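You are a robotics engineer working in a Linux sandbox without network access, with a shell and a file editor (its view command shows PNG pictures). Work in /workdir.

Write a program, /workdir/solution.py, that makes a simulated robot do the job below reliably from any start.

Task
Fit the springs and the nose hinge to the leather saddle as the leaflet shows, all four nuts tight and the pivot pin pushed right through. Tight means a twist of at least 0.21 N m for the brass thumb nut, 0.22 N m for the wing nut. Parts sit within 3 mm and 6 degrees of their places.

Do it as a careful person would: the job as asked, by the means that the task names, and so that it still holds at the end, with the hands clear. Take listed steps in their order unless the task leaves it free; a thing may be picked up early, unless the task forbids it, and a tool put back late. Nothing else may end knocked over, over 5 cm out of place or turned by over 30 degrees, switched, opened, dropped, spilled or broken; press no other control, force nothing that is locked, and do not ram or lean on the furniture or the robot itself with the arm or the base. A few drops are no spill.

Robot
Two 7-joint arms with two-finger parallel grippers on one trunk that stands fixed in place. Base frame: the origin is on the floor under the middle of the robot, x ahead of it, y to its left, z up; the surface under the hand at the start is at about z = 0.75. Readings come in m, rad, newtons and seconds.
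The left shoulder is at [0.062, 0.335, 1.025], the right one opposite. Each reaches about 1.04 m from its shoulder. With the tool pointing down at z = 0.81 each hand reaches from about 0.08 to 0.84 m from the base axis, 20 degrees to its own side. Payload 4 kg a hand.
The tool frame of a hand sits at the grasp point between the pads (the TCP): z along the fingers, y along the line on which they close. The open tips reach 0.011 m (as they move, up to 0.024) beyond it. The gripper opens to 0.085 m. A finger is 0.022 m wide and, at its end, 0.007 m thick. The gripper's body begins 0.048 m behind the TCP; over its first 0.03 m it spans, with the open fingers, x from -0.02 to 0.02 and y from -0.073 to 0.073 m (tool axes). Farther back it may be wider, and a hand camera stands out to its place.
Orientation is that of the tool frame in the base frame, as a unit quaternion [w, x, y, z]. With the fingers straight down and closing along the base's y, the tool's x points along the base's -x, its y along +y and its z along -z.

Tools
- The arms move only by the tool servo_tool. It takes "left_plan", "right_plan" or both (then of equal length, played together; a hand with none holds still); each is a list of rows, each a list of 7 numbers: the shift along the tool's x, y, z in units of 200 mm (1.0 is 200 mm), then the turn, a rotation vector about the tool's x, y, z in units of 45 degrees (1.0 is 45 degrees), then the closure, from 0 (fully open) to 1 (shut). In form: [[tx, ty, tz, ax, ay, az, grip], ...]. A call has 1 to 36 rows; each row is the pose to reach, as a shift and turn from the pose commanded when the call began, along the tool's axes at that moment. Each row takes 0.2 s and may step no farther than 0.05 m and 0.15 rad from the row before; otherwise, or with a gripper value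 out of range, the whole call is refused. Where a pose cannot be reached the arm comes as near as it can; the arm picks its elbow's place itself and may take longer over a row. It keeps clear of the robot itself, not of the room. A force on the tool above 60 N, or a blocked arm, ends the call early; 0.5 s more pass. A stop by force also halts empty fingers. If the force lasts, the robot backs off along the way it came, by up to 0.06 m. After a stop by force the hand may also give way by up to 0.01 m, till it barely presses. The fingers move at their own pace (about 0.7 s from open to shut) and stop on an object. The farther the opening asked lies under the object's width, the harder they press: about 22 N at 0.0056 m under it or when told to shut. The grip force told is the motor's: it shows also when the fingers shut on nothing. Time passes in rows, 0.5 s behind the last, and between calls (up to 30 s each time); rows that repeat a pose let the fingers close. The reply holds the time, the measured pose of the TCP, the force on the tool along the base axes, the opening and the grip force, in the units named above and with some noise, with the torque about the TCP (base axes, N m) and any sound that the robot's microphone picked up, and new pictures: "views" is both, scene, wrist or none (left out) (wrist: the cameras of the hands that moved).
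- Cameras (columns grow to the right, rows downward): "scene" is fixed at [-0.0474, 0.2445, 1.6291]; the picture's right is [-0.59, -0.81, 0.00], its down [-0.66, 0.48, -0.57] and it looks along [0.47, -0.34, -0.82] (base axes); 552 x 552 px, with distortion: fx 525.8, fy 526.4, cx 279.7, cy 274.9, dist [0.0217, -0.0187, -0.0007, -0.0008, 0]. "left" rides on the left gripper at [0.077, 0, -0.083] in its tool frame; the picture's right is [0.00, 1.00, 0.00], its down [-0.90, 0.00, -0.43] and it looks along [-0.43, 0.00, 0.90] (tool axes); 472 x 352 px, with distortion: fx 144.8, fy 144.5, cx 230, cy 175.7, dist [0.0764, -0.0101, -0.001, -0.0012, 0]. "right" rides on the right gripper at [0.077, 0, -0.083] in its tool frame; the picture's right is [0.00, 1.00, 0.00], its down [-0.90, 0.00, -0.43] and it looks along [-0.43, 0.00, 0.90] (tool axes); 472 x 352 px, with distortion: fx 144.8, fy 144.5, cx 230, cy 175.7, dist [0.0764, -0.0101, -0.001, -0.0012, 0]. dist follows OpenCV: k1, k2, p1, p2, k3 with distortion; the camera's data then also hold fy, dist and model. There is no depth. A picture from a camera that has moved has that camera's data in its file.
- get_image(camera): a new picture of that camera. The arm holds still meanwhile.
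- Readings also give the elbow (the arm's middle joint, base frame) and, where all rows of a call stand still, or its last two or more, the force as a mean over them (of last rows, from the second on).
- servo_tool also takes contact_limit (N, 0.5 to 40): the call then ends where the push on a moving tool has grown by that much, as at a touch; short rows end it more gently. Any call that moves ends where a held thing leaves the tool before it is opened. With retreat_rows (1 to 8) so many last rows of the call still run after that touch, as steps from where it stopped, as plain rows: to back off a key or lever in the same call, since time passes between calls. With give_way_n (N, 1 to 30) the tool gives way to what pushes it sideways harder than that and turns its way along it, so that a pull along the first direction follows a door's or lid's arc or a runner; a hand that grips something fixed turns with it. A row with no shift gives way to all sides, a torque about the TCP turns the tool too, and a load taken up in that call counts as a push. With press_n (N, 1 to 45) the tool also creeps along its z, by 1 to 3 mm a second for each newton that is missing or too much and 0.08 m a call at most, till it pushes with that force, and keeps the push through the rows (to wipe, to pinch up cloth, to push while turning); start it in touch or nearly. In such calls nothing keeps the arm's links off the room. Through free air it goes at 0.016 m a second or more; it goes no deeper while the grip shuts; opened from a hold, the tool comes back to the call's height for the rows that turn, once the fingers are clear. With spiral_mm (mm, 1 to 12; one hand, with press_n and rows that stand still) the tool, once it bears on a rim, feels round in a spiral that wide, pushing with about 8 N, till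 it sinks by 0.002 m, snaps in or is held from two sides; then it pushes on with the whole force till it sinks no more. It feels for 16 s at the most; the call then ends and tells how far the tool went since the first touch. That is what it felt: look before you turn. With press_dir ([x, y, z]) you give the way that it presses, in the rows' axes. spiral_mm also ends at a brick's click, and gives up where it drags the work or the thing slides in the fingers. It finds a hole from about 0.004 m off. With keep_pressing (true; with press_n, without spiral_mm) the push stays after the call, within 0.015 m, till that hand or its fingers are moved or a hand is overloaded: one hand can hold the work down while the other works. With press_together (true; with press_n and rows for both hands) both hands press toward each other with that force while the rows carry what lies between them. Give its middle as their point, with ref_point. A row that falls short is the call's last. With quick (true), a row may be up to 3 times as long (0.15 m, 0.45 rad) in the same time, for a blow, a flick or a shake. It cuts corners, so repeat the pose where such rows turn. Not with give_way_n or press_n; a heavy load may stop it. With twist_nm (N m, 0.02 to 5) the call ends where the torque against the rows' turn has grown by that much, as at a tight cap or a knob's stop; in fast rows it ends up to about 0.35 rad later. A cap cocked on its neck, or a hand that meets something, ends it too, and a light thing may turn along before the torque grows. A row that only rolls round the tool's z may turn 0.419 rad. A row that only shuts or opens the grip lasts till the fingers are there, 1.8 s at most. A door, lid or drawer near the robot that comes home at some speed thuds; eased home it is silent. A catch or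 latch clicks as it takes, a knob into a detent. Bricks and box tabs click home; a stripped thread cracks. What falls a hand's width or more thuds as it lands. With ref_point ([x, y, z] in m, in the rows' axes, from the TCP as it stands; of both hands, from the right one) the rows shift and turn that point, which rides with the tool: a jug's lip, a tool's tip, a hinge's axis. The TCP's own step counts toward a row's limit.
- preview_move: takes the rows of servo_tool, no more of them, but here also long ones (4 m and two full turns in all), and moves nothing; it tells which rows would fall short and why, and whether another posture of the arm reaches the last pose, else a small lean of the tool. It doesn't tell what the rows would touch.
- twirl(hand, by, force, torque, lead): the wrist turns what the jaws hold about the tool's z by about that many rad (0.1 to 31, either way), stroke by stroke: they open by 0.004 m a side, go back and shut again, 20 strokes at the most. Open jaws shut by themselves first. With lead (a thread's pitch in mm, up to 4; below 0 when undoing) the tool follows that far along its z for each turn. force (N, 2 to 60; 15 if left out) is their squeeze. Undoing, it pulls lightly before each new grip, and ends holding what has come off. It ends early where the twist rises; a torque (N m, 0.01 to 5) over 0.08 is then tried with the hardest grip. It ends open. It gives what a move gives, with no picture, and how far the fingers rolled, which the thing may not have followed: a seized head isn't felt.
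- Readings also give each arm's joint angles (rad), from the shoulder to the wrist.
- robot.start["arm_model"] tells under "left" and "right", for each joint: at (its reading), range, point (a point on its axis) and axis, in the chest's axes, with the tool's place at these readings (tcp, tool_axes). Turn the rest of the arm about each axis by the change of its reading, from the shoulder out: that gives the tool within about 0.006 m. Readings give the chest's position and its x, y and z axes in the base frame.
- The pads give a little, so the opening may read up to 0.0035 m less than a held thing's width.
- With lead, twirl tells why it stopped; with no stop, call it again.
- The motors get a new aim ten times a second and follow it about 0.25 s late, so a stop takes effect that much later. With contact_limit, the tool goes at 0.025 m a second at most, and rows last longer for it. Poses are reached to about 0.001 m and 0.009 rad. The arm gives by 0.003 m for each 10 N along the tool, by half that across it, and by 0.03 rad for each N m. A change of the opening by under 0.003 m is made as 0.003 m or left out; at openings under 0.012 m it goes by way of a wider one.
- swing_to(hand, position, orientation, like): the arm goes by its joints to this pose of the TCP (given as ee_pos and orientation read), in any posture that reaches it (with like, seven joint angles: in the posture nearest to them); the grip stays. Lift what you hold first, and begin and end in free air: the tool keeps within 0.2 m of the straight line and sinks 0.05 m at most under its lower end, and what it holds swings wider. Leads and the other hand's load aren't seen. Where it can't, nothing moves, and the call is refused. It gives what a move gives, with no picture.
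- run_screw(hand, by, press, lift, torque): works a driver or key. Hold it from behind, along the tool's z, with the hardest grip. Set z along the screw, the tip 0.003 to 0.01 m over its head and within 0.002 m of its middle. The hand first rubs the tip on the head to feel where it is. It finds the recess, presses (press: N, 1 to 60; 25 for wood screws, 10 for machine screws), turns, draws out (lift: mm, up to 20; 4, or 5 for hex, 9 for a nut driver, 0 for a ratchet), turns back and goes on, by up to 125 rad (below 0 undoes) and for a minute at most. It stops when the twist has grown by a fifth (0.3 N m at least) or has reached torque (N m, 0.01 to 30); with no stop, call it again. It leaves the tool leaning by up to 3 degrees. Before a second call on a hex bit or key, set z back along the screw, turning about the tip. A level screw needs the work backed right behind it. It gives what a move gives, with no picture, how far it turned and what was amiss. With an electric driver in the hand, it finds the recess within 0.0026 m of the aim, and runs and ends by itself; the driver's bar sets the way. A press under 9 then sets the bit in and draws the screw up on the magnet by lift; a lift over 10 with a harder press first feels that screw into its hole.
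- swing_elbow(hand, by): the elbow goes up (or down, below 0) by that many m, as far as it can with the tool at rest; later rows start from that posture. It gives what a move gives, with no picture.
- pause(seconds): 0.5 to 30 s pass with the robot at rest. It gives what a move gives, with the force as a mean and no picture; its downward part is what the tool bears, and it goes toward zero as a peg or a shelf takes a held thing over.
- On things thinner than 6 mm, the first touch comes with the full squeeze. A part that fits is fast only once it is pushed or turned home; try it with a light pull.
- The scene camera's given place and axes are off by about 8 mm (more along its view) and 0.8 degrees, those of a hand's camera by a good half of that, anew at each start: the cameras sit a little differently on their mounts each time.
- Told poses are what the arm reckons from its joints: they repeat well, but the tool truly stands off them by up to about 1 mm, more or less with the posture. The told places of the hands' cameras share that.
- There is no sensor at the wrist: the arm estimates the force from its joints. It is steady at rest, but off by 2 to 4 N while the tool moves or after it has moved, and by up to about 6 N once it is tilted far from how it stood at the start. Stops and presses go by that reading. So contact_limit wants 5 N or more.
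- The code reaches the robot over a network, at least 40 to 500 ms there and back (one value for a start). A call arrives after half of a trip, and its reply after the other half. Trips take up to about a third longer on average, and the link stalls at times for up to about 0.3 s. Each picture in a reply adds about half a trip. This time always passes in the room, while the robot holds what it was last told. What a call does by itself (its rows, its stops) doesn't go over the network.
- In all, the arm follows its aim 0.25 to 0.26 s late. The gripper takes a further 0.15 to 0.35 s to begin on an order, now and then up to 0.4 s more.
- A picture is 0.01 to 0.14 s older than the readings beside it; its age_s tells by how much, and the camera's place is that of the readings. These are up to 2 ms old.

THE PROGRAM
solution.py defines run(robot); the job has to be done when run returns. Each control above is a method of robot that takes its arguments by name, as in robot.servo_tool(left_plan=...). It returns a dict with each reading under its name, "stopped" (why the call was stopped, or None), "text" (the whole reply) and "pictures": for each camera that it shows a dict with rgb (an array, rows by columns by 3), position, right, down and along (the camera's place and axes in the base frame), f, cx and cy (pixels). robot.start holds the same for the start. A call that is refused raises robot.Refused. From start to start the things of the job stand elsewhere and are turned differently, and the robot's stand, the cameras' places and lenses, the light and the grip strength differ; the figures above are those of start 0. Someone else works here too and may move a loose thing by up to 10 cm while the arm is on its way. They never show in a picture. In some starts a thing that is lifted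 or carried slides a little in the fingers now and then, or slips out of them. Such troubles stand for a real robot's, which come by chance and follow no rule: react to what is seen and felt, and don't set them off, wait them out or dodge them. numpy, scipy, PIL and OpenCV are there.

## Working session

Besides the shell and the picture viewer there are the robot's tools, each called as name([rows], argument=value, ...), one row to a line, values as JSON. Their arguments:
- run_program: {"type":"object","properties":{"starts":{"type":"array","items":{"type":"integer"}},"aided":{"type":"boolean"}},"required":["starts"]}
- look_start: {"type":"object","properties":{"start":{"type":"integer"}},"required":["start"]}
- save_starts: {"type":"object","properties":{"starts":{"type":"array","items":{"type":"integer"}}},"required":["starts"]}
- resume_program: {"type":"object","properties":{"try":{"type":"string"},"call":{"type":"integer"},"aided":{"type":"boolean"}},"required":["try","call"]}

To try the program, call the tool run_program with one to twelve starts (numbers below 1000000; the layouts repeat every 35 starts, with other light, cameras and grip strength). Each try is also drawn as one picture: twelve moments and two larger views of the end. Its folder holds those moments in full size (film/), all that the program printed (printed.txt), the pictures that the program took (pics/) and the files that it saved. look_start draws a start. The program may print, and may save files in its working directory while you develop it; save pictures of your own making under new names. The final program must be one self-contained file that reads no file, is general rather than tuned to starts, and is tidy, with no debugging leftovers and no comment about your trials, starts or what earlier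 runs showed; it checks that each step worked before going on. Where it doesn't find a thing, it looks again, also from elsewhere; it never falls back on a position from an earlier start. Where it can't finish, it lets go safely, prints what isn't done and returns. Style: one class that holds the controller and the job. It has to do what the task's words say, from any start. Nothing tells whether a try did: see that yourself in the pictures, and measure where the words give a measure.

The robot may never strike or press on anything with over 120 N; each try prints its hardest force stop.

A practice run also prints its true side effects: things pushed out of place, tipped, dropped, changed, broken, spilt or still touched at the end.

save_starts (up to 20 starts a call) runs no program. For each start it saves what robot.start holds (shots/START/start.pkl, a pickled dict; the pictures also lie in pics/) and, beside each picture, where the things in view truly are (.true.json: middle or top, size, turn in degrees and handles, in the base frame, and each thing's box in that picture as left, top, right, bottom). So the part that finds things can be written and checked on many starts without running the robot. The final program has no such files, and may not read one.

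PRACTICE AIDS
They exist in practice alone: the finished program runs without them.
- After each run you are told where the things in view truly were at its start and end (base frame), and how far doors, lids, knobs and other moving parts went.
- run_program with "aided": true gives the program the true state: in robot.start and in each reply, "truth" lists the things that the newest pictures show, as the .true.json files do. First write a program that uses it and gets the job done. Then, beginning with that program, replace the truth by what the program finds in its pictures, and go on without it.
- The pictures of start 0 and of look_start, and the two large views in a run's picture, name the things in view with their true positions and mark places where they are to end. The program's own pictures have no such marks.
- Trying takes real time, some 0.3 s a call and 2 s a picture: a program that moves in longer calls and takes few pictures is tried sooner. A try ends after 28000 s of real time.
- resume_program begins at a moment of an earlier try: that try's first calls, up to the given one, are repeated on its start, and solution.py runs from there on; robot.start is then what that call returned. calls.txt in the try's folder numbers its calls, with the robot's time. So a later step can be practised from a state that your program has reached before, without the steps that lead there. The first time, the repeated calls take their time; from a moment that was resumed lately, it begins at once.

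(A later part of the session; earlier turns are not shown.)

```bash
cd /workdir && cat src/c_arm.py src/e_plan.py
```

```text
# ---------------------------------------------------------------- arms and hands

SIDES = {'left': 1, 'right': -1}
FULL_OPENING = 0.085
PAD_HALF_WIDTH, PAD_LENGTH = 0.011, 0.036


def tool_pose(position, yaw, tilt=0):
    """Fingers down, the camera toward yaw; a positive tilt lowers the camera's side."""
    return shift(position) @ turn(Z, yaw) @ turn(Y, tilt) @ turn(X, 180)


def raised(pose, height):
    return shift(0, 0, height) @ pose


def tip_reach(opening):
    """How far the fingertips, which swing on links, stand beyond the TCP."""
    return np.sqrt(0.055 ** 2 - (opening / 2 - 0.006) ** 2) - 0.0306


@functools.cache
def hand_shape(narrow, wide):
    """The room that a hand and its wrist take while the opening (whole mm) goes from narrow to wide."""
    def finger(opening):
        y, z = opening / 2, tip_reach(opening * MM) / MM
        return [prism([(y, z), (y + 7.5, z), (y + 14, z - 37), (y, z - 37)], -11, 11, 0),
                prism([(y, z - 30), (y + 13, z - 28), (y + 31, z - 47), (y + 31, z - 58), (y, z - 52)], -14, 14, 0),
                prism([(y + 1, z - 39), (y + 14, z - 39), (y + 31, z - 51), (60 + y / 5, -60 - y * 0.7), (38, -90), (7, -80)],
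                      -20, 20, 0)]

    links = [np.vstack(pair) for pair in zip(finger(narrow), finger(wide))]
    camera = apply(shift(77, 0, -83) @ turn(Y, -25), prism(plate(-15, 15, -18, 18), -32, 1))
    pieces = [link * [1, side, 1] for link in links for side in (1, -1)] + [
        prism(plate(-34, 34, -42, 42, 8, 8), -100, -60), camera, rod(47, -355, -100)[::2],
        prism(plate(0, 70, -47, 47), -185, -135), prism(plate(-56, 0, -16, 16), -130, -90)]
    hulls = [ConvexHull(np.unique(piece, axis=0) * MM) for piece in pieces]
    corners = [hull.points[hull.vertices] for hull in hulls]
    planes = [np.unique(hull.equations.round(6), axis=0) for hull in hulls]
    return Record(**{name: Record(pieces=corners[which], planes=planes[which])
                     for name, which in (('pads', slice(2)), ('rest', slice(2, None)), ('in_view', slice(7)))})


def hand_at(narrow, wide=None):
    return hand_shape(round(float(narrow) / MM), round(float(wide or narrow) / MM))


def gap_to(shape, pose, points, enough=0.03):
    """The least distance, up to enough, from points to a shape of convex pieces at a pose."""
    local = apply(inverse(pose), points)
    corners = np.vstack(shape.pieces)
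    local = local[((local > corners.min(0) - enough) & (local < corners.max(0) + enough)).all(1)]
    for piece, faces in zip(shape.pieces, shape.planes):
        near = local[((local > piece.min(0) - enough) & (local < piece.max(0) + enough)).all(1)]
        if len(near):
            enough = min(enough, (near @ faces[:, :3].T + faces[:, 3]).max(1).min())
    return enough


def lowest(shape, pose):
    return apply(pose, np.vstack(shape.pieces))[:, 2].min()


def arm_figures(start, side):
    """An arm as two links between a ball shoulder and a ball wrist, each of which turns about z, y and z."""
    model = start['arm_model'][side]
    points = np.array(model['point'])
    shoulder = np.r_[points[0, :2], points[1, 2]]
    return Record(side=side, shoulder=shoulder + start['chest position'],
                  upper=np.linalg.norm(points[3] - shoulder), lower=np.linalg.norm(points[5] - points[3]),
                  hand=np.linalg.norm(model['tcp'] - points[5]), limits=np.degrees(model['range'])[:, 1],
                  signs=np.array([-SIDES[side], 1, SIDES[side], 1, SIDES[side], 1, SIDES[side]]))


def ball_angles(turns, branch):
    """The z-y-z angles of rotation matrices; branch gives the sign of the middle one."""
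    return np.degrees(np.c_[np.arctan2(branch * turns[:, 1, 2], branch * turns[:, 0, 2]),
                            branch * np.arccos(np.clip(turns[:, 2, 2], -1, 1)),
                            np.arctan2(branch * turns[:, 2, 1], -branch * turns[:, 2, 0])])


def posture(arm, pose, roll_room=0):
    """Easy joint angles for a tool pose, leaving the last joint roll_room to turn on; None if out of reach."""
    span = pose[:3, 3] - arm.hand * pose[:3, 2] - arm.shoulder
    length = np.linalg.norm(span)
    if not 0.27 < length < arm.upper + arm.lower - 0.012:
        return None
    along = span / length
    up = unit(Z - along * along[2])
    swivel = np.tile(np.arange(-20, 71, 15), 2)
    branch = np.repeat([1, -1], len(swivel) // 2)
    foot = (arm.upper ** 2 - arm.lower ** 2 + length ** 2) / (2 * length)
    outward = (np.outer(np.cos(np.radians(swivel)), up)
               - np.outer(np.sin(np.radians(swivel)), SIDES[arm.side] * np.cross(along, up)))
    elbow = along * foot + outward * np.sqrt(arm.upper ** 2 - foot ** 2)
    upper, lower = unit(elbow), unit(span - elbow)
    hinge = unit(np.cross(upper, lower))
    at_shoulder = np.stack([np.cross(hinge, upper), hinge, upper], 2)
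    at_wrist = np.stack([np.cross(hinge, lower), hinge, lower], 1) @ pose[:3, :3] * [-1, -1, 1]
    joints = np.c_[ball_angles(at_shoulder, np.where(at_shoulder[:, 2, 0] < 0, 1, -1)),
                   np.full(len(swivel), angle_between(upper[0], lower[0])), ball_angles(at_wrist, branch)]
    allowed = (np.abs(joints) < arm.limits - 7).all(1) & (joints[:, 6] + roll_room < arm.limits[6] - 7)
    strain = (np.abs(swivel - 10) + 2 * np.maximum(0, 25 - np.abs(joints[:, 5]))
              + np.maximum(0, np.abs(joints[:, 4]) - 60))
    return joints[np.where(allowed, strain, np.inf).argmin()] if allowed.any() else None


def tool_at(arm, joints):
    """The tool pose for joint angles."""
    pose = shift(arm.shoulder)
    for axis, angle, link in zip((Z, Y, Z, Y, Z, Y, Z), joints, (0, 0, arm.upper, arm.lower, 0, 0, arm.hand)):
        pose = pose @ turn(axis, angle) @ shift(0, 0, link)
    return pose @ turn(Z, 180)


def line(a, b, count):
    """Evenly spaced poses after a, up to b."""
    step = step_between(a, b)
    return [a @ nudge(step * (i + 1) / count) for i in range(count)]


def leaning_out(arm, pose, degrees):
    """The pose turned about the TCP so that the wrist comes toward the shoulder."""
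    axis = unit(np.cross(pose[:3, 3] - arm.shoulder, Z))
    return pose @ turn(axis @ pose[:3, :3], degrees)


def reachable(arm, pose, roll_room=0):
    """The pose, leaned and drawn toward or away from the shoulder as little as lets the arm take it; else None."""
    outward = unit((pose[:3, 3] - arm.hand * pose[:3, 2] - arm.shoulder) * [1, 1, 0])
    for distance, lean in itertools.product(sorted(np.arange(-0.3, 0.21, 0.02), key=abs), (0, 10, 20)):
        option = leaning_out(arm, shift(outward * distance) @ pose, lean)
        if posture(arm, option, roll_room) is not None:
            return option
    return None


def at_level(arm, pose, level, roll_room=0):
    """The pose lifted to a level, if it is lower and the arm can get there."""
    lifted = reachable(arm, raised(pose, level - pose[2, 3]), roll_room) if level > pose[2, 3] else None
    return pose if lifted is None else lifted
# ---------------------------------------------------------------- planning grasps

def cloud_of(things, focus=None):
    """Points on things; away from the focus they are thinned out."""
    clouds = [np.zeros((1, 3))]
    for thing in things:
        skin, edges = apply(thing.pose, thing.kind.body.skin), apply(thing.pose, thing.kind.body.points)
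        points = np.vstack([skin, edges[thing.kind.body.sharp]])
        close = np.zeros(len(points), bool) if focus is None else np.linalg.norm(points - focus, axis=1) < 0.07
        clouds += [points[close], points[~close][::7], apply(thing.pose, thing.kind.corners[::3])]
    return np.vstack(clouds)


def surroundings(things, focus):
    """What a hand has to keep clear of: well known ground, which the pads may come close to, and the rest."""
    ground = cloud_of([thing for thing in things if not thing.loose], focus)
    loose = cloud_of([thing for thing in things if thing.loose], focus)
    return Record(ground=ground, loose=loose, all=np.vstack([ground, loose]))


def room_round(pose, opening, points, load=None):
    """The least distance of a hand and its load from the table and from points."""
    hand = hand_at(opening)
    shapes = [(hand.pads, pose), (hand.rest, pose)] + ([(load.part.kind.body, pose @ inverse(load.grasp))] if load else [])
    return min(min(gap_to(shape, at, points, 0.05), lowest(shape, at) - TABLE) for shape, at in shapes)


def way_out(pose):
    """The steepest way up that keeps a part between the pads untouched."""
    return unit(Z - pose[:3, 1] * pose[2, 1])


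def tilt_cost(pose):
    tilt = angle_between(pose[:3, 2], -Z)
    return 0.25 * tilt + 0.4 * max(0, tilt - 45) if tilt < 76 else np.inf


def crowding(arm, pose, width, spare, scene, ways, roll_room=0):
    """A cost for how tight it is to grip or let go at a pose and to leave along ways; infinite where it cannot be done."""
    hand = hand_at(width, width + spare)
    if lowest(hand.pads, pose) < TABLE + MM or lowest(hand.rest, pose) < TABLE + 4 * MM:
        return np.inf
    poses = [pose] + [shift(way * share) @ pose for way in ways for share in (0.4, 1)]
    if any(posture(arm, each, roll_room) is None for each in poses[::2]):
        return np.inf
    gap = 10 * MM
    for each in poses:
        if gap_to(hand.pads, each, scene.ground, 2 * MM) < MM:
            return np.inf
        gap = min(gap_to(hand.pads, each, scene.loose, gap), gap_to(hand.rest, each, scene.all, gap))
        if gap < 2.5 * MM:
            return np.inf
    wrist = pose[:3, 3] - arm.hand * pose[:3, 2]
    return 2 * (10 - gap / MM) + 200 * max(0, 0.24 - wrist[0])


def pad_placings(hold):
    """Tool poses, before any spin, at which the pads cover enough of a grip's bearing, with their costs."""
    corners = prism(plate(-PAD_HALF_WIDTH, PAD_HALF_WIDTH, -PAD_LENGTH, 0), 0, 0, 1)
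    for tilt, across, depth in itertools.product(range(-120, 121, 10), range(-9, 10, 3), np.arange(1, 21, 1.25)):
        tips = tool_pose(hold.bearing.mean(0), 0, tilt) @ shift(across * MM, 0, depth * MM)
        x, _, z = apply(inverse(tips), hold.bearing).T
        inside = np.minimum(PAD_HALF_WIDTH - np.abs(x), np.minimum(-z, z + PAD_LENGTH))
        if (inside > 0).mean() > 0.45 and apply(tips, corners)[:, 2].min() >= hold.floor:
            cost = 30 * (inside <= 0).mean() - 4 * np.minimum(inside / MM, 5).mean() + 0.2 * (abs(across) + depth)
            yield tips @ shift(0, 0, -tip_reach(hold.width)), cost


def rivets_in_sight(arm, pose, saddle):
    view = Record(**{**vars(arm.view), 'pose': pose @ inverse(arm.view.tool) @ arm.view.pose})
    pixels = project(view, apply(saddle, RIVETS))
    return (in_picture(view, pixels) & (pixels[:, 1] < 195)).sum()


def best_goal(arm, hold, grasp, goals, scene, seat):
    """The cost, part pose and free fall of the easiest way to bring a grasped part to one of the goals."""
    best = np.inf, None, 0
    options = [(tilt_cost(goal @ grasp) + cost, goal) for cost, goal in goals]
    if seat:
        options = [(cost + 3 * max(0, 12 - rivets_in_sight(arm, goal @ shift(seat.length * Z) @ grasp, arm.saddle)), goal)
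                   for cost, goal in options if cost < np.inf]
    for cost, goal in sorted(options, key=lambda option: option[0]):
        for fall in np.arange(0, seat.free_fall + 1e-6, 4 * MM) if seat else [0]:
            if cost + 0.15 * fall / MM < best[0]:
                pose = goal @ shift(fall * Z) @ grasp
                ways = [0.03 * way_out(pose)] + ([goal[:3, 2] * (seat.length + 0.012 - fall)] if seat else [])
                tight = crowding(arm, pose, hold.width, 8 * MM, scene, ways, ROLL_ROOM if seat and seat.twist else 0)
                best = min(best, (cost + 0.15 * fall / MM + tight, goal, fall), key=lambda option: option[0])
    return best


def plan_transfer(arm, part, goals, others, seat=None):
    """The easiest way for an arm to take a part and bring it to one of the goals (cost, pose); None if there is none."""
    part_kind, threaded = part.kind, bool(seat and seat.twist)
    if not goals or threaded and part.pose[2, 2] < 0.998:
        return None
    poses = [unrolled(part.pose) if part_kind.period == 0 or part_kind is WING_NUT and part.pose[2, 2] < 0.8 else part.pose]
    if part_kind.reversible:
        poses.append(poses[0] @ shift(part_kind.middle) @ ON_HEAD @ shift(-part_kind.middle))
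    here = surroundings(others, middle_of(part))
    there = surroundings(others, goals[0][1][:3, 3] if seat else None)
    itself = cloud_of([part], middle_of(part))
    ground = min(foot_of(part), surface_under(middle_of(part)[None], others)[0])
    options = []
    for hold in part_kind.grips:
        for placing, cost in pad_placings(hold) if hold.sure or not seat else []:
            if threaded and (placing[2, 2] > -0.9999 or abs(placing[0, 3]) > 0.1 * MM):
                continue
            shared = Record(goal=None)
            for pose, spin in itertools.product(poses, hold.spins):
                if len(hold.spins) > 2:
                    pose, grasp = pose @ turn(Z, spin), placing
                else:
                    grasp, shared = hold.frame @ turn(Z, spin) @ placing, Record(goal=None)
                    grasp = shift(hold.bearing.mean(0)[0] * (spin == 180) * 2 * X) @ grasp
                pick = pose @ grasp
                if pick[2, 2] < -0.24 and lowest(hand_at(hold.width).pads, pick) > ground:
                    if not hasattr(shared, 'least'):
                        shared.least = min(tilt_cost(goal @ grasp) for _, goal in goals[:24])
                    options.append((cost + tilt_cost(pick), hold, pick, grasp, shared))
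    best = Record(cost=np.inf)
    for cost, hold, pick, grasp, shared in sorted(options, key=lambda option: option[0] + option[4].least):
        for spare, cramped in ((14 * MM, 0), (7 * MM, 12)):
            if cost + cramped + (shared.goal[0] if shared.goal else shared.least) >= best.cost - 2:
                break
            total = cost + cramped + crowding(arm, pick, hold.least, hold.width - hold.least + spare, here, [0.035 * way_out(pick)])
            if total < best.cost and gap_to(hand_at(hold.width + spare).rest, pick, itself) > 2 * MM:
                shared.goal = shared.goal or best_goal(arm, hold, grasp, goals, there, seat)
                if total + shared.goal[0] < best.cost:
                    best = Record(cost=total + shared.goal[0], arm=arm, part=part, hold=hold, spare=spare, pick=pick,
                                  grasp=grasp, goal=shared.goal[1], fall=shared.goal[2], seat=seat)
    return best if best.cost < np.inf else None


def seat_goals(arm, seat):
    period = 15 if seat.twist else seat.kind.period or 15
    return [(0, arm.saddle @ seat.pose @ turn(Z, spin)) for spin in range(0, 360, period)]


def reaches_seat(arm, seat):
    return posture(arm, tool_pose((arm.saddle @ seat.pose)[:3, 3] + (seat.length + 0.04) * Z, 0)) is not None


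def neighbours_of(part, others):
    """The loose parts that may be in the way of taking a part, the nearest first."""
    skin = cKDTree(cloud_of([part])[1:])
    gaps = [(skin.query(cloud_of([other])[1:])[0].min(), other) for other in others if other.loose and other.kind.grips]
    return [other for gap, other in sorted(gaps, key=lambda pair: pair[0]) if gap < 0.06]


def free_spots(part_kind, things, outline, arms, near):
    """Roomy places within an outline where a part can be put down, and picked up from above by one of the arms."""
    grid = level_grid(*np.c_[outline.min(0), outline.max(0)].ravel(), TABLE, 0.015).reshape(-1, 3)
    reach = np.linalg.norm((part_kind.corners - part_kind.middle)[:, :2], axis=1).max()
    reach = part_kind.radius if part_kind is PIN else reach
    grid[:, 2] = surface_under(grid, [thing for thing in things if thing.kind is BOARD], reach + 0.01)
    rooms, points = np.zeros(len(grid)), cloud_of(things)
    for level in np.unique(grid[:, 2]):
        standing = points[points[:, 2] > level + 3 * MM, :2]
        rooms[grid[:, 2] == level] = cKDTree(standing).query(grid[grid[:, 2] == level, :2])[0] - reach
    costs = 300 * np.maximum(0, 0.045 - rooms) + 10 * np.linalg.norm(grid - near, axis=1)
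    spots = []
    for k in np.argsort(costs):
        if (len(spots) < 8 and rooms[k] > 0.018 and cv2.pointPolygonTest(outline, tuple(grid[k, :2]), True) > reach
                and all(np.linalg.norm(grid[k] - spot) > 0.05 for _, spot in spots)
                and any(posture(arm, tool_pose(grid[k] + 0.1 * Z, 0)) is not None for arm in arms)):
            spots.append((costs[k] - costs.min(), grid[k]))
    return spots


def resting_goals(part_kind, attitude, spots):
    """Poses of a part in an attitude, turned any way about the vertical, on the spots."""
    goals = []
    for spin in (0,) if part_kind.period == 360 or abs(attitude[2, 2]) > 0.999 else (0, 180):
        pose = (unrolled(attitude) if part_kind.period == 0 or part_kind is WING_NUT else attitude) @ turn(Z, spin)
        pose = shift(-apply(pose, part_kind.middle)) @ pose
        pose = raised(pose, -apply(pose, part_kind.corners)[:, 2].min())
        goals += [(cost, shift(spot) @ turn(Z, yaw) @ pose) for cost, spot in spots for yaw in range(0, 360, 30)]
    return sorted(goals, key=lambda goal: goal[0])




def handy_goals(part_kind, goals, others, arms):
    """Those goals at which a part is upright, or lies so that a hand can come from its top to stand it up."""
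    points = cloud_of(others)

    def handy(goal):
        if goal[2, 2] > 0.9 or part_kind is PIN:
            return True
        pose = tool_pose(apply(goal, part_kind.middle), heading(-goal[:, 2]), -35) @ shift(-0.03 * Z)
        return any(posture(arm, pose) is not None for arm in arms) and gap_to(hand_at(0.05).rest, pose, points) > 5 * MM

    return [(cost, goal) for cost, goal in goals if handy(goal)]
```

```bash
cd /workdir && cat src/d_vision.py
```

```text
# ---------------------------------------------------------------- pictures

def colour_classes(rgb, grey):
    """For each of the COLOURS, whether a pixel may show it; glare may be any bright stuff."""
    balanced = np.log(rgb / grey + 6)
    red, yellow = balanced[..., 0] - balanced[..., 1], balanced[..., 1] - balanced[..., 2]
    glaring = rgb[..., :2].min(-1) > 235
    neutral = (red > -0.08) & (red < 0.12) & (yellow < 0.13)
    classes = {'iron': neutral & ~glaring | (rgb.max(-1) < 40), 'steel': neutral & (rgb[..., 1] > 70) | (rgb.min(-1) > 225),
               'leather': (red > 0.25) & (yellow > 0.15) & (yellow < 1.4 * red), 'red': (red > 0.3) & (red > 1.7 * yellow),
               'brass': (red > -0.06) & (yellow > 0.12 + 2.3 * red) | glaring, 'wood': (red > -0.04) & (yellow > 0.1) | glaring}
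    return np.float32(np.stack([classes[colour] for colour in COLOURS], -1))


def hand_view(picture, arm, tool, opening):
    """A hand camera's picture with its data; free is how far its rays go before they meet a known thing."""
    told = shift(picture['position'])
    told[:3, :3] = Rotation.from_matrix(np.c_[picture['right'], picture['down'], picture['along']]).as_matrix()
    lens = np.array([[picture['f'], 0, picture['cx']], [0, picture['fy'], picture['cy']], [0, 0, 1]])
    rows, columns = picture['rgb'].shape[:2]
    view = Record(picture=picture, side=arm.side, tool=tool, opening=opening, told=told, pose=told @ arm.mount, lens=lens,
                  distortion=np.array(picture['dist'], float), smooth=cv2.GaussianBlur(np.float32(picture['rgb']), (0, 0), 0.5))
    pixels = np.dstack(np.meshgrid(np.arange(0.5, columns, 2), np.arange(0.5, rows, 2)))
    view.rays = (sight_lines(view, pixels) @ view.pose[:3, :3]).reshape(*pixels.shape[:2], 3)
    view.free = np.full(pixels.shape[:2], 9.0)
    view.classes = colour_classes(view.smooth, arm.grey)
    view = without(view, hand_at(opening).in_view, tool)
    view.free = cv2.erode(view.free, cv2.getStructuringElement(cv2.MORPH_CROSS, (3, 3)))
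    return view


def without(view, shape, pose):
    """The view in which a shape of convex pieces hides what is behind it and no longer passes for metal."""
    camera = inverse(pose) @ view.pose
    eye, rays, free = camera[:3, 3], view.rays @ camera[:3, :3].T, view.free.copy()
    for piece, faces in zip(shape.pieces, shape.planes):
        toward = unit(piece.mean(0) - eye)
        spread = (unit(piece - eye) @ toward).min()
        near = rays @ toward > (spread if spread > 0 else -1)
        free[near] = np.minimum(free[near], first_hit(faces, eye, rays[near]))
    classes = view.classes.copy()
    classes[cv2.resize(np.float32(free < view.free), classes.shape[1::-1]) > 0, :2] = 0
    return Record(**{**vars(view), 'free': free, 'classes': classes})


def masking(view, things):
    for thing in things:
        view = without(view, thing.kind.body, thing.pose)
    return view


def is_shown(view, points, pixels):
    cells = np.clip(pixels / 2 + 0.25, 0, np.array(view.free.shape[::-1]) - 1).astype(int)
    distances = np.linalg.norm(points - view.pose[:3, 3], axis=-1)
    return in_picture(view, pixels) & (distances < view.free[cells[..., 1], cells[..., 0]] + 4 * MM)


def colours_at(view, points, method=cv2.INTER_LINEAR):
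    """The colours at a two-dimensional array of points, and which of these the picture shows."""
    pixels = project(view, points)
    return sample(view.smooth, pixels, method), is_shown(view, points, pixels)


def level_grid(x0, x1, y0, y1, z, cell):
    x, y = np.meshgrid(np.arange(x0, x1, cell), np.arange(y0, y1, cell))
    return np.dstack([x, y, np.full(x.shape, z)])


# ---------------------------------------------------------------- the saddle

def rough_saddle(views):
    """The saddle's pose from its brown rim round a grey plate."""
    cell, half = 3 * MM, 80
    grid = level_grid(0.1, 1.1, -0.7, 0.7, TABLE + PLATE_TOP, cell)
    ridges, counts = 0, 0
    for view in views:
        colour, shown = colours_at(view, grid)
        redness = np.log((colour[..., 0] + 8) / (colour[..., 1] + 8))
        ridges += np.minimum(cv2.morphologyEx(redness, cv2.MORPH_TOPHAT, np.ones((13, 13))), 0.4) / 0.4 * shown
        counts += shown
    ridges = np.float32(ridges / np.maximum(counts, 1))
    matches = []
    for yaw in range(-45, 46, 2):
        outline = [np.int32((apply(turn(Z, yaw), RIVETS)[:, :2] / cell + half) * 8)]
        rim = cv2.polylines(np.zeros((2 * half + 1,) * 2, np.float32), outline, True, 1, 1, shift=3)
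        inside = cv2.fillPoly(rim * 0, outline, 1, shift=3)
        band = cv2.erode(inside, np.ones((5, 5))) - cv2.erode(inside, np.ones((11, 11)))
        _, score, _, (column, row) = cv2.minMaxLoc(cv2.filter2D(ridges, -1, rim / rim.sum() - band / band.sum()))
        matches.append((shift(*grid[row, column, :2], TABLE) @ turn(Z, yaw), score))
    return max(matches, key=lambda match: match[1])[0]


def rivets_seen(view, saddle, scales=(1,)):
    """The brass rivets that a picture shows near a guess of the saddle's pose: their places on it and their pixels."""
    grid = level_grid(-0.245, 0.105, -0.16, 0.16, RIVETS[0, 2], 0.5 * MM)
    colour, shown = colours_at(view, apply(saddle, grid), cv2.INTER_CUBIC)
    yellow = 1.3 * colour[..., 1] - colour[..., 2]
    blobs = cv2.GaussianBlur(yellow, (0, 0), 3) - cv2.GaussianBlur(yellow, (0, 0), 5)
    peaks = ((blobs == cv2.dilate(blobs, np.ones((17, 17)))) & (blobs > 3) & shown
             & (colour[..., 0] > 1.15 * colour[..., 2]) & (colour[..., 0] > colour[..., 1]))
    spots, pixels = grid[peaks][:, :2], project(view, apply(saddle, grid[peaks]))
    best = 0, None
    for yaw, scale in itertools.product(range(-8, 9), scales):
        places = apply(turn(Z, yaw), RIVETS)[:, :2] * scale
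        offsets = (spots[:, None] - places).reshape(-1, 2)
        offsets = offsets[np.linalg.norm(offsets, axis=1) < 0.03]
        if len(offsets):
            votes = np.exp(-0.5 * ((offsets[:, None] - offsets) ** 2).sum(2) / (1.5 * MM) ** 2).sum(1)
            if votes.max() > best[0]:
                best = votes.max(), places + offsets[votes.argmax()]
    if best[0] < 4:
        return RIVETS[:0], pixels[:0]
    distances, nearest = cKDTree(spots).query(best[1])
    return RIVETS[distances < 3 * MM], pixels[nearest[distances < 3 * MM]]


def slid(pose, step):
    """A pose moved on the table by x and y (mm) and a turn."""
    return pose @ nudge([step[0], step[1], 0, 0, 0, step[2]])


def softened(errors):
    """Residuals whose squares grow only slowly for outliers."""
    return np.sign(errors) * np.sqrt(4 * np.log1p(errors ** 2 / 4))


def calibrate(views, saddle):
    """The camera's true place on its mount and the saddle's pose, from views taken with one hand."""
    sightings = [(view, *rivets_seen(view, saddle, np.arange(0.94, 1.061, 0.015))) for view in views]
    sightings = [sighting for sighting in sightings if len(sighting[1]) >= 10]
    if len(sightings) < 2:
        return None

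    def residuals(x, noise):
        errors = []
        for (view, places, pixels), play in zip(sightings, x[9:].reshape(-1, 6)):
            view.pose = view.told @ nudge(x[:6] + play)
            errors.append((project(view, apply(slid(saddle, x[6:9]), places)) - pixels).ravel() / noise)
        return np.r_[softened(np.concatenate(errors)), x[:6] / [4, 4, 8, 0.5, 0.5, 0.5],
                     (x[9:].reshape(-1, 6) / [0.5, 0.5, 0.5, 0.05, 0.05, 0.05]).ravel()]

    x = np.zeros(9 + 6 * len(sightings))
    for noise in (2, 0.2):
        x = least_squares(residuals, x, args=(noise,)).x
    return nudge(x[:6]), slid(saddle, x[6:9])


def colour_cast(views, saddle):
    """How a camera renders the grey of the saddle's plate."""
    points = apply(saddle, level_grid(-0.06, 0.04, -0.04, 0.04, PLATE_TOP, 4 * MM))
    grey = np.median(np.vstack([colour[shown] for colour, shown in (colours_at(view, points) for view in views)]), 0)
    return grey / grey.mean()


def refine_saddle(view, saddle):
    """The saddle's pose as one calibrated picture shows it, or None if too few rivets agree."""
    places, pixels = rivets_seen(view, saddle)
    if len(places) < 6:
        return None

    def errors(x):
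        return (project(view, apply(raised(slid(saddle, x), x[3] * MM), places)) - pixels).ravel()

    x = np.zeros(4)
    for noise in (10, 1, 0.2):
        x = least_squares(lambda x: np.r_[softened(errors(x) / noise), x[3] / 0.3], x).x
    return slid(saddle, x) if (np.abs(errors(x)).reshape(-1, 2).max(1) < 0.8).sum() >= 6 else None


# ---------------------------------------------------------------- fitting models to pictures

def inner_points(part_kind, count):
    skin = part_kind.body.skin
    return skin[np.linspace(0, len(skin) - 1, count).astype(int)] * 0.9 + part_kind.middle * 0.1


def colour_share(part_kind, pose, views):
    """How much of what the pictures show in a part's place has the part's colour."""
    points = apply(pose, inner_points(part_kind, 100))[None]
    matches = np.concatenate([sample(view.classes, pixels)[is_shown(view, points, pixels), part_kind.colour]
                              for view in views for pixels in [project(view, points)]])
    return matches.sum() / (len(matches) + 1)


def edges_near(view, pixels, normals, reach):
    """How far along each normal the picture has an edge, and how clear that edge is (0 to 1)."""
    steps = np.arange(-reach - 1, reach + 1.01, 0.5)
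    across = pixels[:, None] + normals[:, None] * steps[:, None]
    along = normals[:, None, ::-1] * [0.5, -0.5]
    ahead, behind = (sample(view.smooth, across + side * along, cv2.INTER_CUBIC) for side in (1, -1))
    profile = (ahead + behind) / 2
    rise = np.linalg.norm(profile[:, 2:] - profile[:, :-2], axis=2)
    peak = (rise[:, 1:-1] >= rise[:, :-2]) & (rise[:, 1:-1] > rise[:, 2:])
    clarity = peak * rise[:, 1:-1] ** 2 / (rise[:, 1:-1] ** 2 + 3 * ((ahead - behind)[:, 2:-2] ** 2).sum(2) + 100)
    best = (clarity * rise[:, 1:-1] ** 0.3 * np.exp(-1.4 * (steps[2:-2] / reach) ** 2)).argmax(1)
    each = np.arange(len(best))
    before, at, after = (rise[each, best + k] for k in range(3))
    offsets = steps[best + 2] + np.clip(0.25 * (before - after) / np.minimum(before - 2 * at + after, -1e-6), -0.25, 0.25)
    return offsets, clarity[each, best]


def edge_offsets(part_kind, pose, view, index, reach):
    """Per edge sample: its miss in pixels, the edge's clarity, its length, and how the miss changes with the pose."""
    points = apply(pose, part_kind.body.points[index])
    probes = project(view, points[:, None] + np.vstack([0 * X, X, Y, Z]) * 0.1 * MM)
    shown = is_shown(view, points, probes[:, 0])
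    slopes = (probes[:, 1:] - probes[:, :1]) * 10
    runs = np.einsum('nk,nkj->nj', part_kind.body.runs[index] @ pose[:3, :3].T / MM, slopes)
    normals = unit(runs)[:, ::-1] * [1, -1]
    pull = np.einsum('nkj,nj->nk', slopes, normals)
    levers = np.radians(points - apply(pose, part_kind.middle)) / MM
    misses, clarity = edges_near(view, probes[:, 0], normals, reach)
    lengths = np.linalg.norm(runs, axis=1) * (0.8 * shown + 0.2 * in_picture(view, probes[:, 0]))
    return np.c_[misses, clarity * shown, lengths, np.linalg.norm(levers[:, :2], axis=1), pull, np.cross(levers, pull)]


def fit(part_kind, pose, views, slack, reaches=(3, 2.5, 2, 1.5, 1.5), axes=np.eye(3)):
    """A part, moved from a guessed pose until its edges lie on those of the pictures.

    Slack is how far it is expected to shift (mm) along the axes and to turn about them.
    Its support, from 0 to 1, is the share of its edges, of all directions, that the pictures bear out.
    """
    moved = np.zeros(6)
    spread = np.kron(np.eye(2), axes) / slack
    stiffness = spread @ spread.T
    for count, reach in enumerate([*reaches, 1.5]):
        if count % 3 == 0:
            seen = [visible_edges(part_kind.body, apply(inverse(pose), view.pose[:3, 3])) for view in views]
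        found = np.vstack([edge_offsets(part_kind, pose, view, index, reach) for view, index in zip(views, seen)])
        (misses, clarity, lengths, levers), rates = found[:, :4].T, found[:, 4:]
        if count < len(reaches):
            weighted = rates.T * clarity * np.minimum(lengths / 2, 1) / ((0.25 * reach) ** 2 + misses ** 2)
            step = np.linalg.solve(weighted @ rates + stiffness, weighted @ misses - stiffness @ moved)
            moved += step
            middle = apply(pose, part_kind.middle)
            pose = shift(middle) @ nudge(step) @ shift(-middle) @ pose
    ways = np.radians(np.arange(0, 180, 30))
    shares = np.c_[unit(rates[:, :2]) @ [np.cos(ways), np.sin(ways)], levers / levers.max()] ** 4 * lengths[:, None]
    supports = (clarity * np.exp(-2 * misses ** 2)) @ shares / (shares.sum(0) + 5)
    support = np.sqrt(supports.min() * supports.mean())
    return Record(kind=part_kind, pose=pose, support=support,
                  score=support * min(1, 0.4 + (0.7 if part_kind in (BLOCK, WASHER) else 1.5) * colour_share(part_kind, pose, views)))


def middle_of(part):
    return apply(part.pose, part.kind.middle)


def foot_of(part):
    return apply(part.pose, part.kind.corners)[:, 2].min()


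# ---------------------------------------------------------------- searching the table

LAYER = 4.5 * MM


def edge_volume(views, bounds, layers, level=TABLE, cell=2 * MM):
    """How well the pictures agree on a level edge, for eight directions, and on each colour, in layers over a surface."""
    grid = level_grid(*bounds, level, cell)
    votes = np.zeros((8 + len(COLOURS), layers, *grid.shape[:2]), np.int8)
    for layer in range(layers):
        field, tint, weights = 0, 0, 0.02
        for view in views:
            points = grid + layer * LAYER * Z
            pixels = project(view, points)
            flat, shown = sample(view.smooth, pixels), is_shown(view, points, pixels)
            slope = cv2.Sobel(flat, -1, 1, 0, scale=1 / 8) + 1j * cv2.Sobel(flat, -1, 0, 1, scale=1 / 8)
            weight = np.float32(shown * unit(view.pose[:3, 3] - points)[..., 2] ** 6)
            field += weight * (slope ** 2).sum(2) / ((np.abs(slope) ** 2).sum(2) + 100)
            tint += weight[..., None] * sample(view.classes, pixels)
            weights += weight
        votes[:8, layer] = [-100 * (field * np.exp(-0.25j * np.pi * k)).real / weights for k in range(8)]
        votes[8:, layer] = 100 * tint.transpose(2, 0, 1) / weights
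    return Record(grid=grid, cell=cell, open=np.ones(grid.shape[:2], np.uint8), votes=votes[:8], tints=votes[8:])


def guesses(part_kind, volume, count, variants=2):
    """The poses at which a part's edges, as seen from above, gather the most votes."""
    layers, rows, columns = volume.votes[0].shape
    pad = int(part_kind.radius / volume.cell) + 2
    votes = [np.pad(each, ((0, 0), (pad, pad), (pad, pad))) for each in [*volume.votes, volume.tints[part_kind.colour]]]
    poses, ceiling = [], (layers - 5.6) * LAYER
    for rest in part_kind.rests:
        rest = rest @ shift(-part_kind.middle)
        rest = raised(rest, -apply(rest, part_kind.corners)[:, 2].min())
        index = visible_edges(part_kind.body, apply(inverse(rest), 0.5 * Z))
        points, runs = apply(rest, part_kind.body.points[index]), part_kind.body.runs[index] @ rest[:3, :3].T
        reached = np.cumsum(np.linalg.norm(runs[:, :2], axis=1) * (points[:, 2] < ceiling))
        chosen = np.searchsorted(reached, (np.arange(60) + 0.5) / 60 * reached[-1])
        inner = apply(rest, inner_points(part_kind, 24))
        points, runs = np.vstack([points[chosen], inner[inner[:, 2] < ceiling]]), runs[chosen]
        period = part_kind.period if abs(rest[2, 2]) > 0.999 else 360
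        if part_kind.reversible and abs(rest[2, 2]) < 0.001:
            period = 180
        yaws = np.arange(0, period or 1, np.clip(np.degrees(4 * MM / part_kind.radius), 2, 15))
        peaks = []
        for yaw in yaws:
            cells = np.round(apply(turn(Z, yaw), points) / [volume.cell, volume.cell, LAYER]).astype(int) + [pad, pad, 0]
            total = np.zeros((6, rows, columns), np.int16)
            ways = np.round((heading(runs.T) + yaw) / 22.5).astype(int) % 8
            for (x, y, z), way in itertools.zip_longest(cells, ways, fillvalue=8):
                total += votes[way][z:z + 6, y:y + rows, x:x + columns]
            top = total.max(0) * volume.open
            spots = np.argwhere((top == cv2.dilate(top, np.ones((5, 5)))) & (top > top.max() // 2))
            peaks += [(top[row, column], yaw, volume.grid[row, column] + total[:, row, column].argmax() * LAYER * Z)
                      for row, column in spots[np.argsort(-top[tuple(spots.T)])[:count]]]
        kept = []
        for _, yaw, place in sorted(peaks, key=lambda peak: -peak[0]):
            rivals = [other for other, there in kept if np.linalg.norm((place - there)[:2]) < 0.5 * part_kind.radius]
            if len(kept) < count and len(rivals) < variants and all(abs(wrap(yaw - other)) > 25 for other in rivals):
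                kept.append((yaw, place))
        poses += [shift(place) @ turn(Z, yaw) @ rest for yaw, place in kept]
    return poses


def best_views(views, point, count=4):
    showing = [view for view in views if is_shown(view, point, project(view, point))]
    showing.sort(key=lambda view: np.linalg.norm(view.pose[:3, 3] - point))
    return [view for view in showing if view.side == showing[0].side][:count]


def candidates(part_kind, volume, views, count):
    """Distinct places where the pictures may show a part, the likeliest first."""
    parts = []
    for pose in guesses(part_kind, volume, count):
        near = best_views(views, apply(pose, part_kind.middle)) or views
        if part_kind.grips:
            parts.append(fit(part_kind, pose, near, (4, 4, 4, 6, 6, 8)))
        else:
            parts.append(fit(part_kind, raised(pose, TABLE - pose[2, 3]), near, (9, 9, 1, 0.2, 0.2, 3), (9, 6, 4, 3, 2, 1.5)))
    return parts


def overlap(part, other):
    """Whether two parts would take up the same room."""
    if np.linalg.norm(middle_of(part) - middle_of(other)) > part.kind.radius + other.kind.radius:
        return False
    outlines = [cv2.convexHull(np.float32(apply(each.pose, each.kind.corners)[:, :2] / MM)) for each in (part, other)]
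    return cv2.intersectConvexConvex(*outlines)[0] > 0.6 * min(cv2.contourArea(outline) for outline in outlines)


def choose(parts, wanted, taken=()):
    """The best supported of the candidate parts, one for each of the wanted kinds."""
    wanted, chosen = list(wanted), []
    for part in sorted(parts, key=lambda part: -part.score * (0.55 if part.kind is SPACER else 1)):
        if part.score > 0.2 and part.kind in wanted and not any(overlap(part, other) for other in [*taken, *chosen]):
            wanted.remove(part.kind)
            chosen.append(part)
    return chosen


def close_off(volume, things, and_floor):
    """Takes out of the search the votes that known things, and the floor beside the table, account for."""
    grey = (cv2.blur(np.float32(volume.tints[0, 0]), (5, 5)) > 50) & and_floor
    taken = cv2.dilate(cv2.erode(np.uint8(grey), np.ones((31, 31))), np.ones((41, 41)))
    borders = np.zeros_like(taken)
    for thing in things:
        for piece in thing.kind.body.pieces:
            if apply(thing.pose, piece)[:, 2].max() < volume.grid[0, 0, 2] + MM:
                continue
            outline = cv2.convexHull(np.int32((apply(thing.pose, piece) - volume.grid[0, 0])[:, :2] / volume.cell + 0.5))
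            if thing.kind is BOARD:
                cv2.polylines(borders, [outline], True, 1)
            else:
                cv2.fillConvexPoly(taken, outline, 1)
    volume.open &= 1 - taken
    volume.tints[:, :, taken > 0] = 0
    for votes in volume.votes:
        votes[:, cv2.dilate(taken | borders, np.ones((5, 5))) > 0] //= 3


def search(views, bounds, wanted, known, level=TABLE):
    """Finds one thing for each of the wanted kinds within bounds, large ones first."""
    found = []
    for stage in ((LEAFLET, BOARD), (BAR, HINGE, SPRING), (BLOCK, CUP, WASHER, PIN, THUMB_NUT, WING_NUT, SPACER)):
        missing = [each for each in wanted if each in stage]
        if not missing:
            continue
        known_parts = [thing for thing in known + found if thing.kind is not BOARD]
        masked = [masking(view, known_parts) for view in views]
        volume = edge_volume(masked, bounds, 21 if SPRING in missing else 16, level)
        for count in (6, 20):
            close_off(volume, known + found, LEAFLET not in stage and level == TABLE)
            parts = [part for each in stage if each in missing
                     for part in candidates(each, volume, masked, count + 4 * missing.count(each))]
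            for part in choose(parts, missing, [thing for thing in known + found if thing.kind.grips]):
                missing.remove(part.kind)
                found.append(part)
    return found


def around(point, reach):
    return point[0] - reach, point[0] + reach, point[1] - reach, point[1] + reach


def search_all(views, bounds, wanted, known, on_saddle=True):
    """Finds the wanted kinds within bounds, on the table or on the saddle's plate."""
    found = search(views, bounds, wanted, known)
    parts = [each for each in wanted if each.grips]
    if on_saddle:
        saddle = next(thing for thing in known if thing.kind is SADDLE)
        found += [each for each in search(views, around(middle_of(saddle), 0.16), parts, known, TABLE + PLATE_TOP)
                  if surface_under(middle_of(each)[None], [saddle])[0] > TABLE]
    return [each for each in found if not each.kind.grips] + choose(found, parts)


def surface_under(points, things, inset=0):
    """The height of the table, board or saddle plate under each point."""
    heights = np.full(len(points), TABLE)
    for thing in things:
        if thing.kind in (BOARD, SADDLE):
            local = apply(inverse(thing.pose), points) * [1, 1, 0]
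            for piece, faces in zip(thing.kind.body.pieces[:3], thing.kind.body.planes):
                walls = faces[np.abs(faces[:, 2]) < 0.5]
                heights[(local @ walls[:, :3].T + walls[:, 3]).max(1) < -inset] = TABLE + piece[:, 2].max()
    return heights


def hover_gap(part, things):
    corners = apply(part.pose, part.kind.corners)
    return (corners[:, 2] - surface_under(corners, [thing for thing in things
                                                    if thing.kind is BOARD or corners[:, 2].min() > TABLE + 0.03], 2 * MM)).min()


def unrolled(pose):
    """The pose spun about its own z so that its y lies level."""
    return pose @ turn(Z, np.degrees(np.arctan(pose[2, 1] / pose[2, 0])) if abs(pose[2, 0]) > 1e-6 else 0)


def levelled(part):
    """The part's pose with the axis that is nearest to upright made exactly so."""
    pose = part.pose if part.kind.period else unrolled(part.pose)
    axis = pose[:3, np.abs(pose[2, :3]).argmax()]
    axis = axis * np.sign(axis[2])
    return shift(middle_of(part)) @ turn(unit(np.cross(axis, Z)), angle_between(axis, Z)) @ shift(-middle_of(part)) @ pose


def pinpoint(part, views, others):
    """The exact pose of a part near its known place, from close views; a level rest is taken where it fits as well."""
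    def likelihood(each):
        gap = hover_gap(each, others)
        return (each.score * (0.7 if gap < -4 * MM else 0.88 if gap > 4 * MM else 1)
                * (1 if each.pose[2, 2] > 0.9 else 0.93 if each.pose[2, 2] > -0.7 else 0.8))

    middle = middle_of(part)
    level = TABLE + PLATE_TOP if foot_of(part) > TABLE + 0.035 else TABLE
    volume = edge_volume(views, around(middle, part.kind.radius + 0.025), 21, level, 1.5 * MM)
    volume.open[np.linalg.norm((volume.grid - middle)[..., :2], axis=2) > 0.025] = 0
    fits = [fit(part.kind, pose, views, (4, 4, 4, 10, 10, 10), (5, 4, 3, 2.5, 2, 1.5))
            for pose in [part.pose] + guesses(part.kind, volume, 4, 4)]
    fits = [fit(part.kind, each.pose, views, (3, 3, 3, 8, 8, 8)) for each in sorted(fits, key=likelihood)[-3:]]
    free = max(fits, key=likelihood)
    rest = Record(kind=part.kind, pose=levelled(free))
    gap = hover_gap(rest, others)
    grounded = abs(gap) < (7 if part.kind is SPRING else 3) * MM
    rest = fit(part.kind, raised(rest.pose, -gap * grounded), views, (3, 3, 0.001 if grounded else 3, 0.001, 0.001, 8))
    return rest if rest.score > (0.7 if part.kind is SPRING else 0.88) * free.score else free


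def has_moved(part, view):
    """Whether one more picture speaks against a part's known place."""
    still = fit(part.kind, part.pose, [view], [0.2] * 6, (1.5, 1.5))
    seen = fit(part.kind, part.pose, [view], (3, 3, 0.05, 0.05, 0.05, 3), (5, 4, 3, 2, 1.5))
    return still.score < max(0.12, 0.5 * seen.score)


def part_in_hand(part_kind, pose, view):
    """The pose of a held part, which may have slid or turned between the pads; None if it is not made out."""
    fits = [fit(part_kind, raised(pose, -drop * MM), [view], (2, 1, 1, 0.3, 2, 0.3), axes=view.tool[:3, :3]) for drop in (0, 3, 6)]
    seen = max(fits, key=lambda each: each.score * (1.3 if each is fits[0] else 1))
    return seen.pose if seen.score > 0.2 else None


def find_rails(views, boards):
    """The rails and the cradle that one of the boards carries."""
    return max((fit(RAILS, board.pose @ turn(Z, yaw), best_views(views, middle_of(board)) or views, [0.3] * 6, (2,))
                for board in boards for yaw in (0, 180)), key=lambda rails: rails.support)
```

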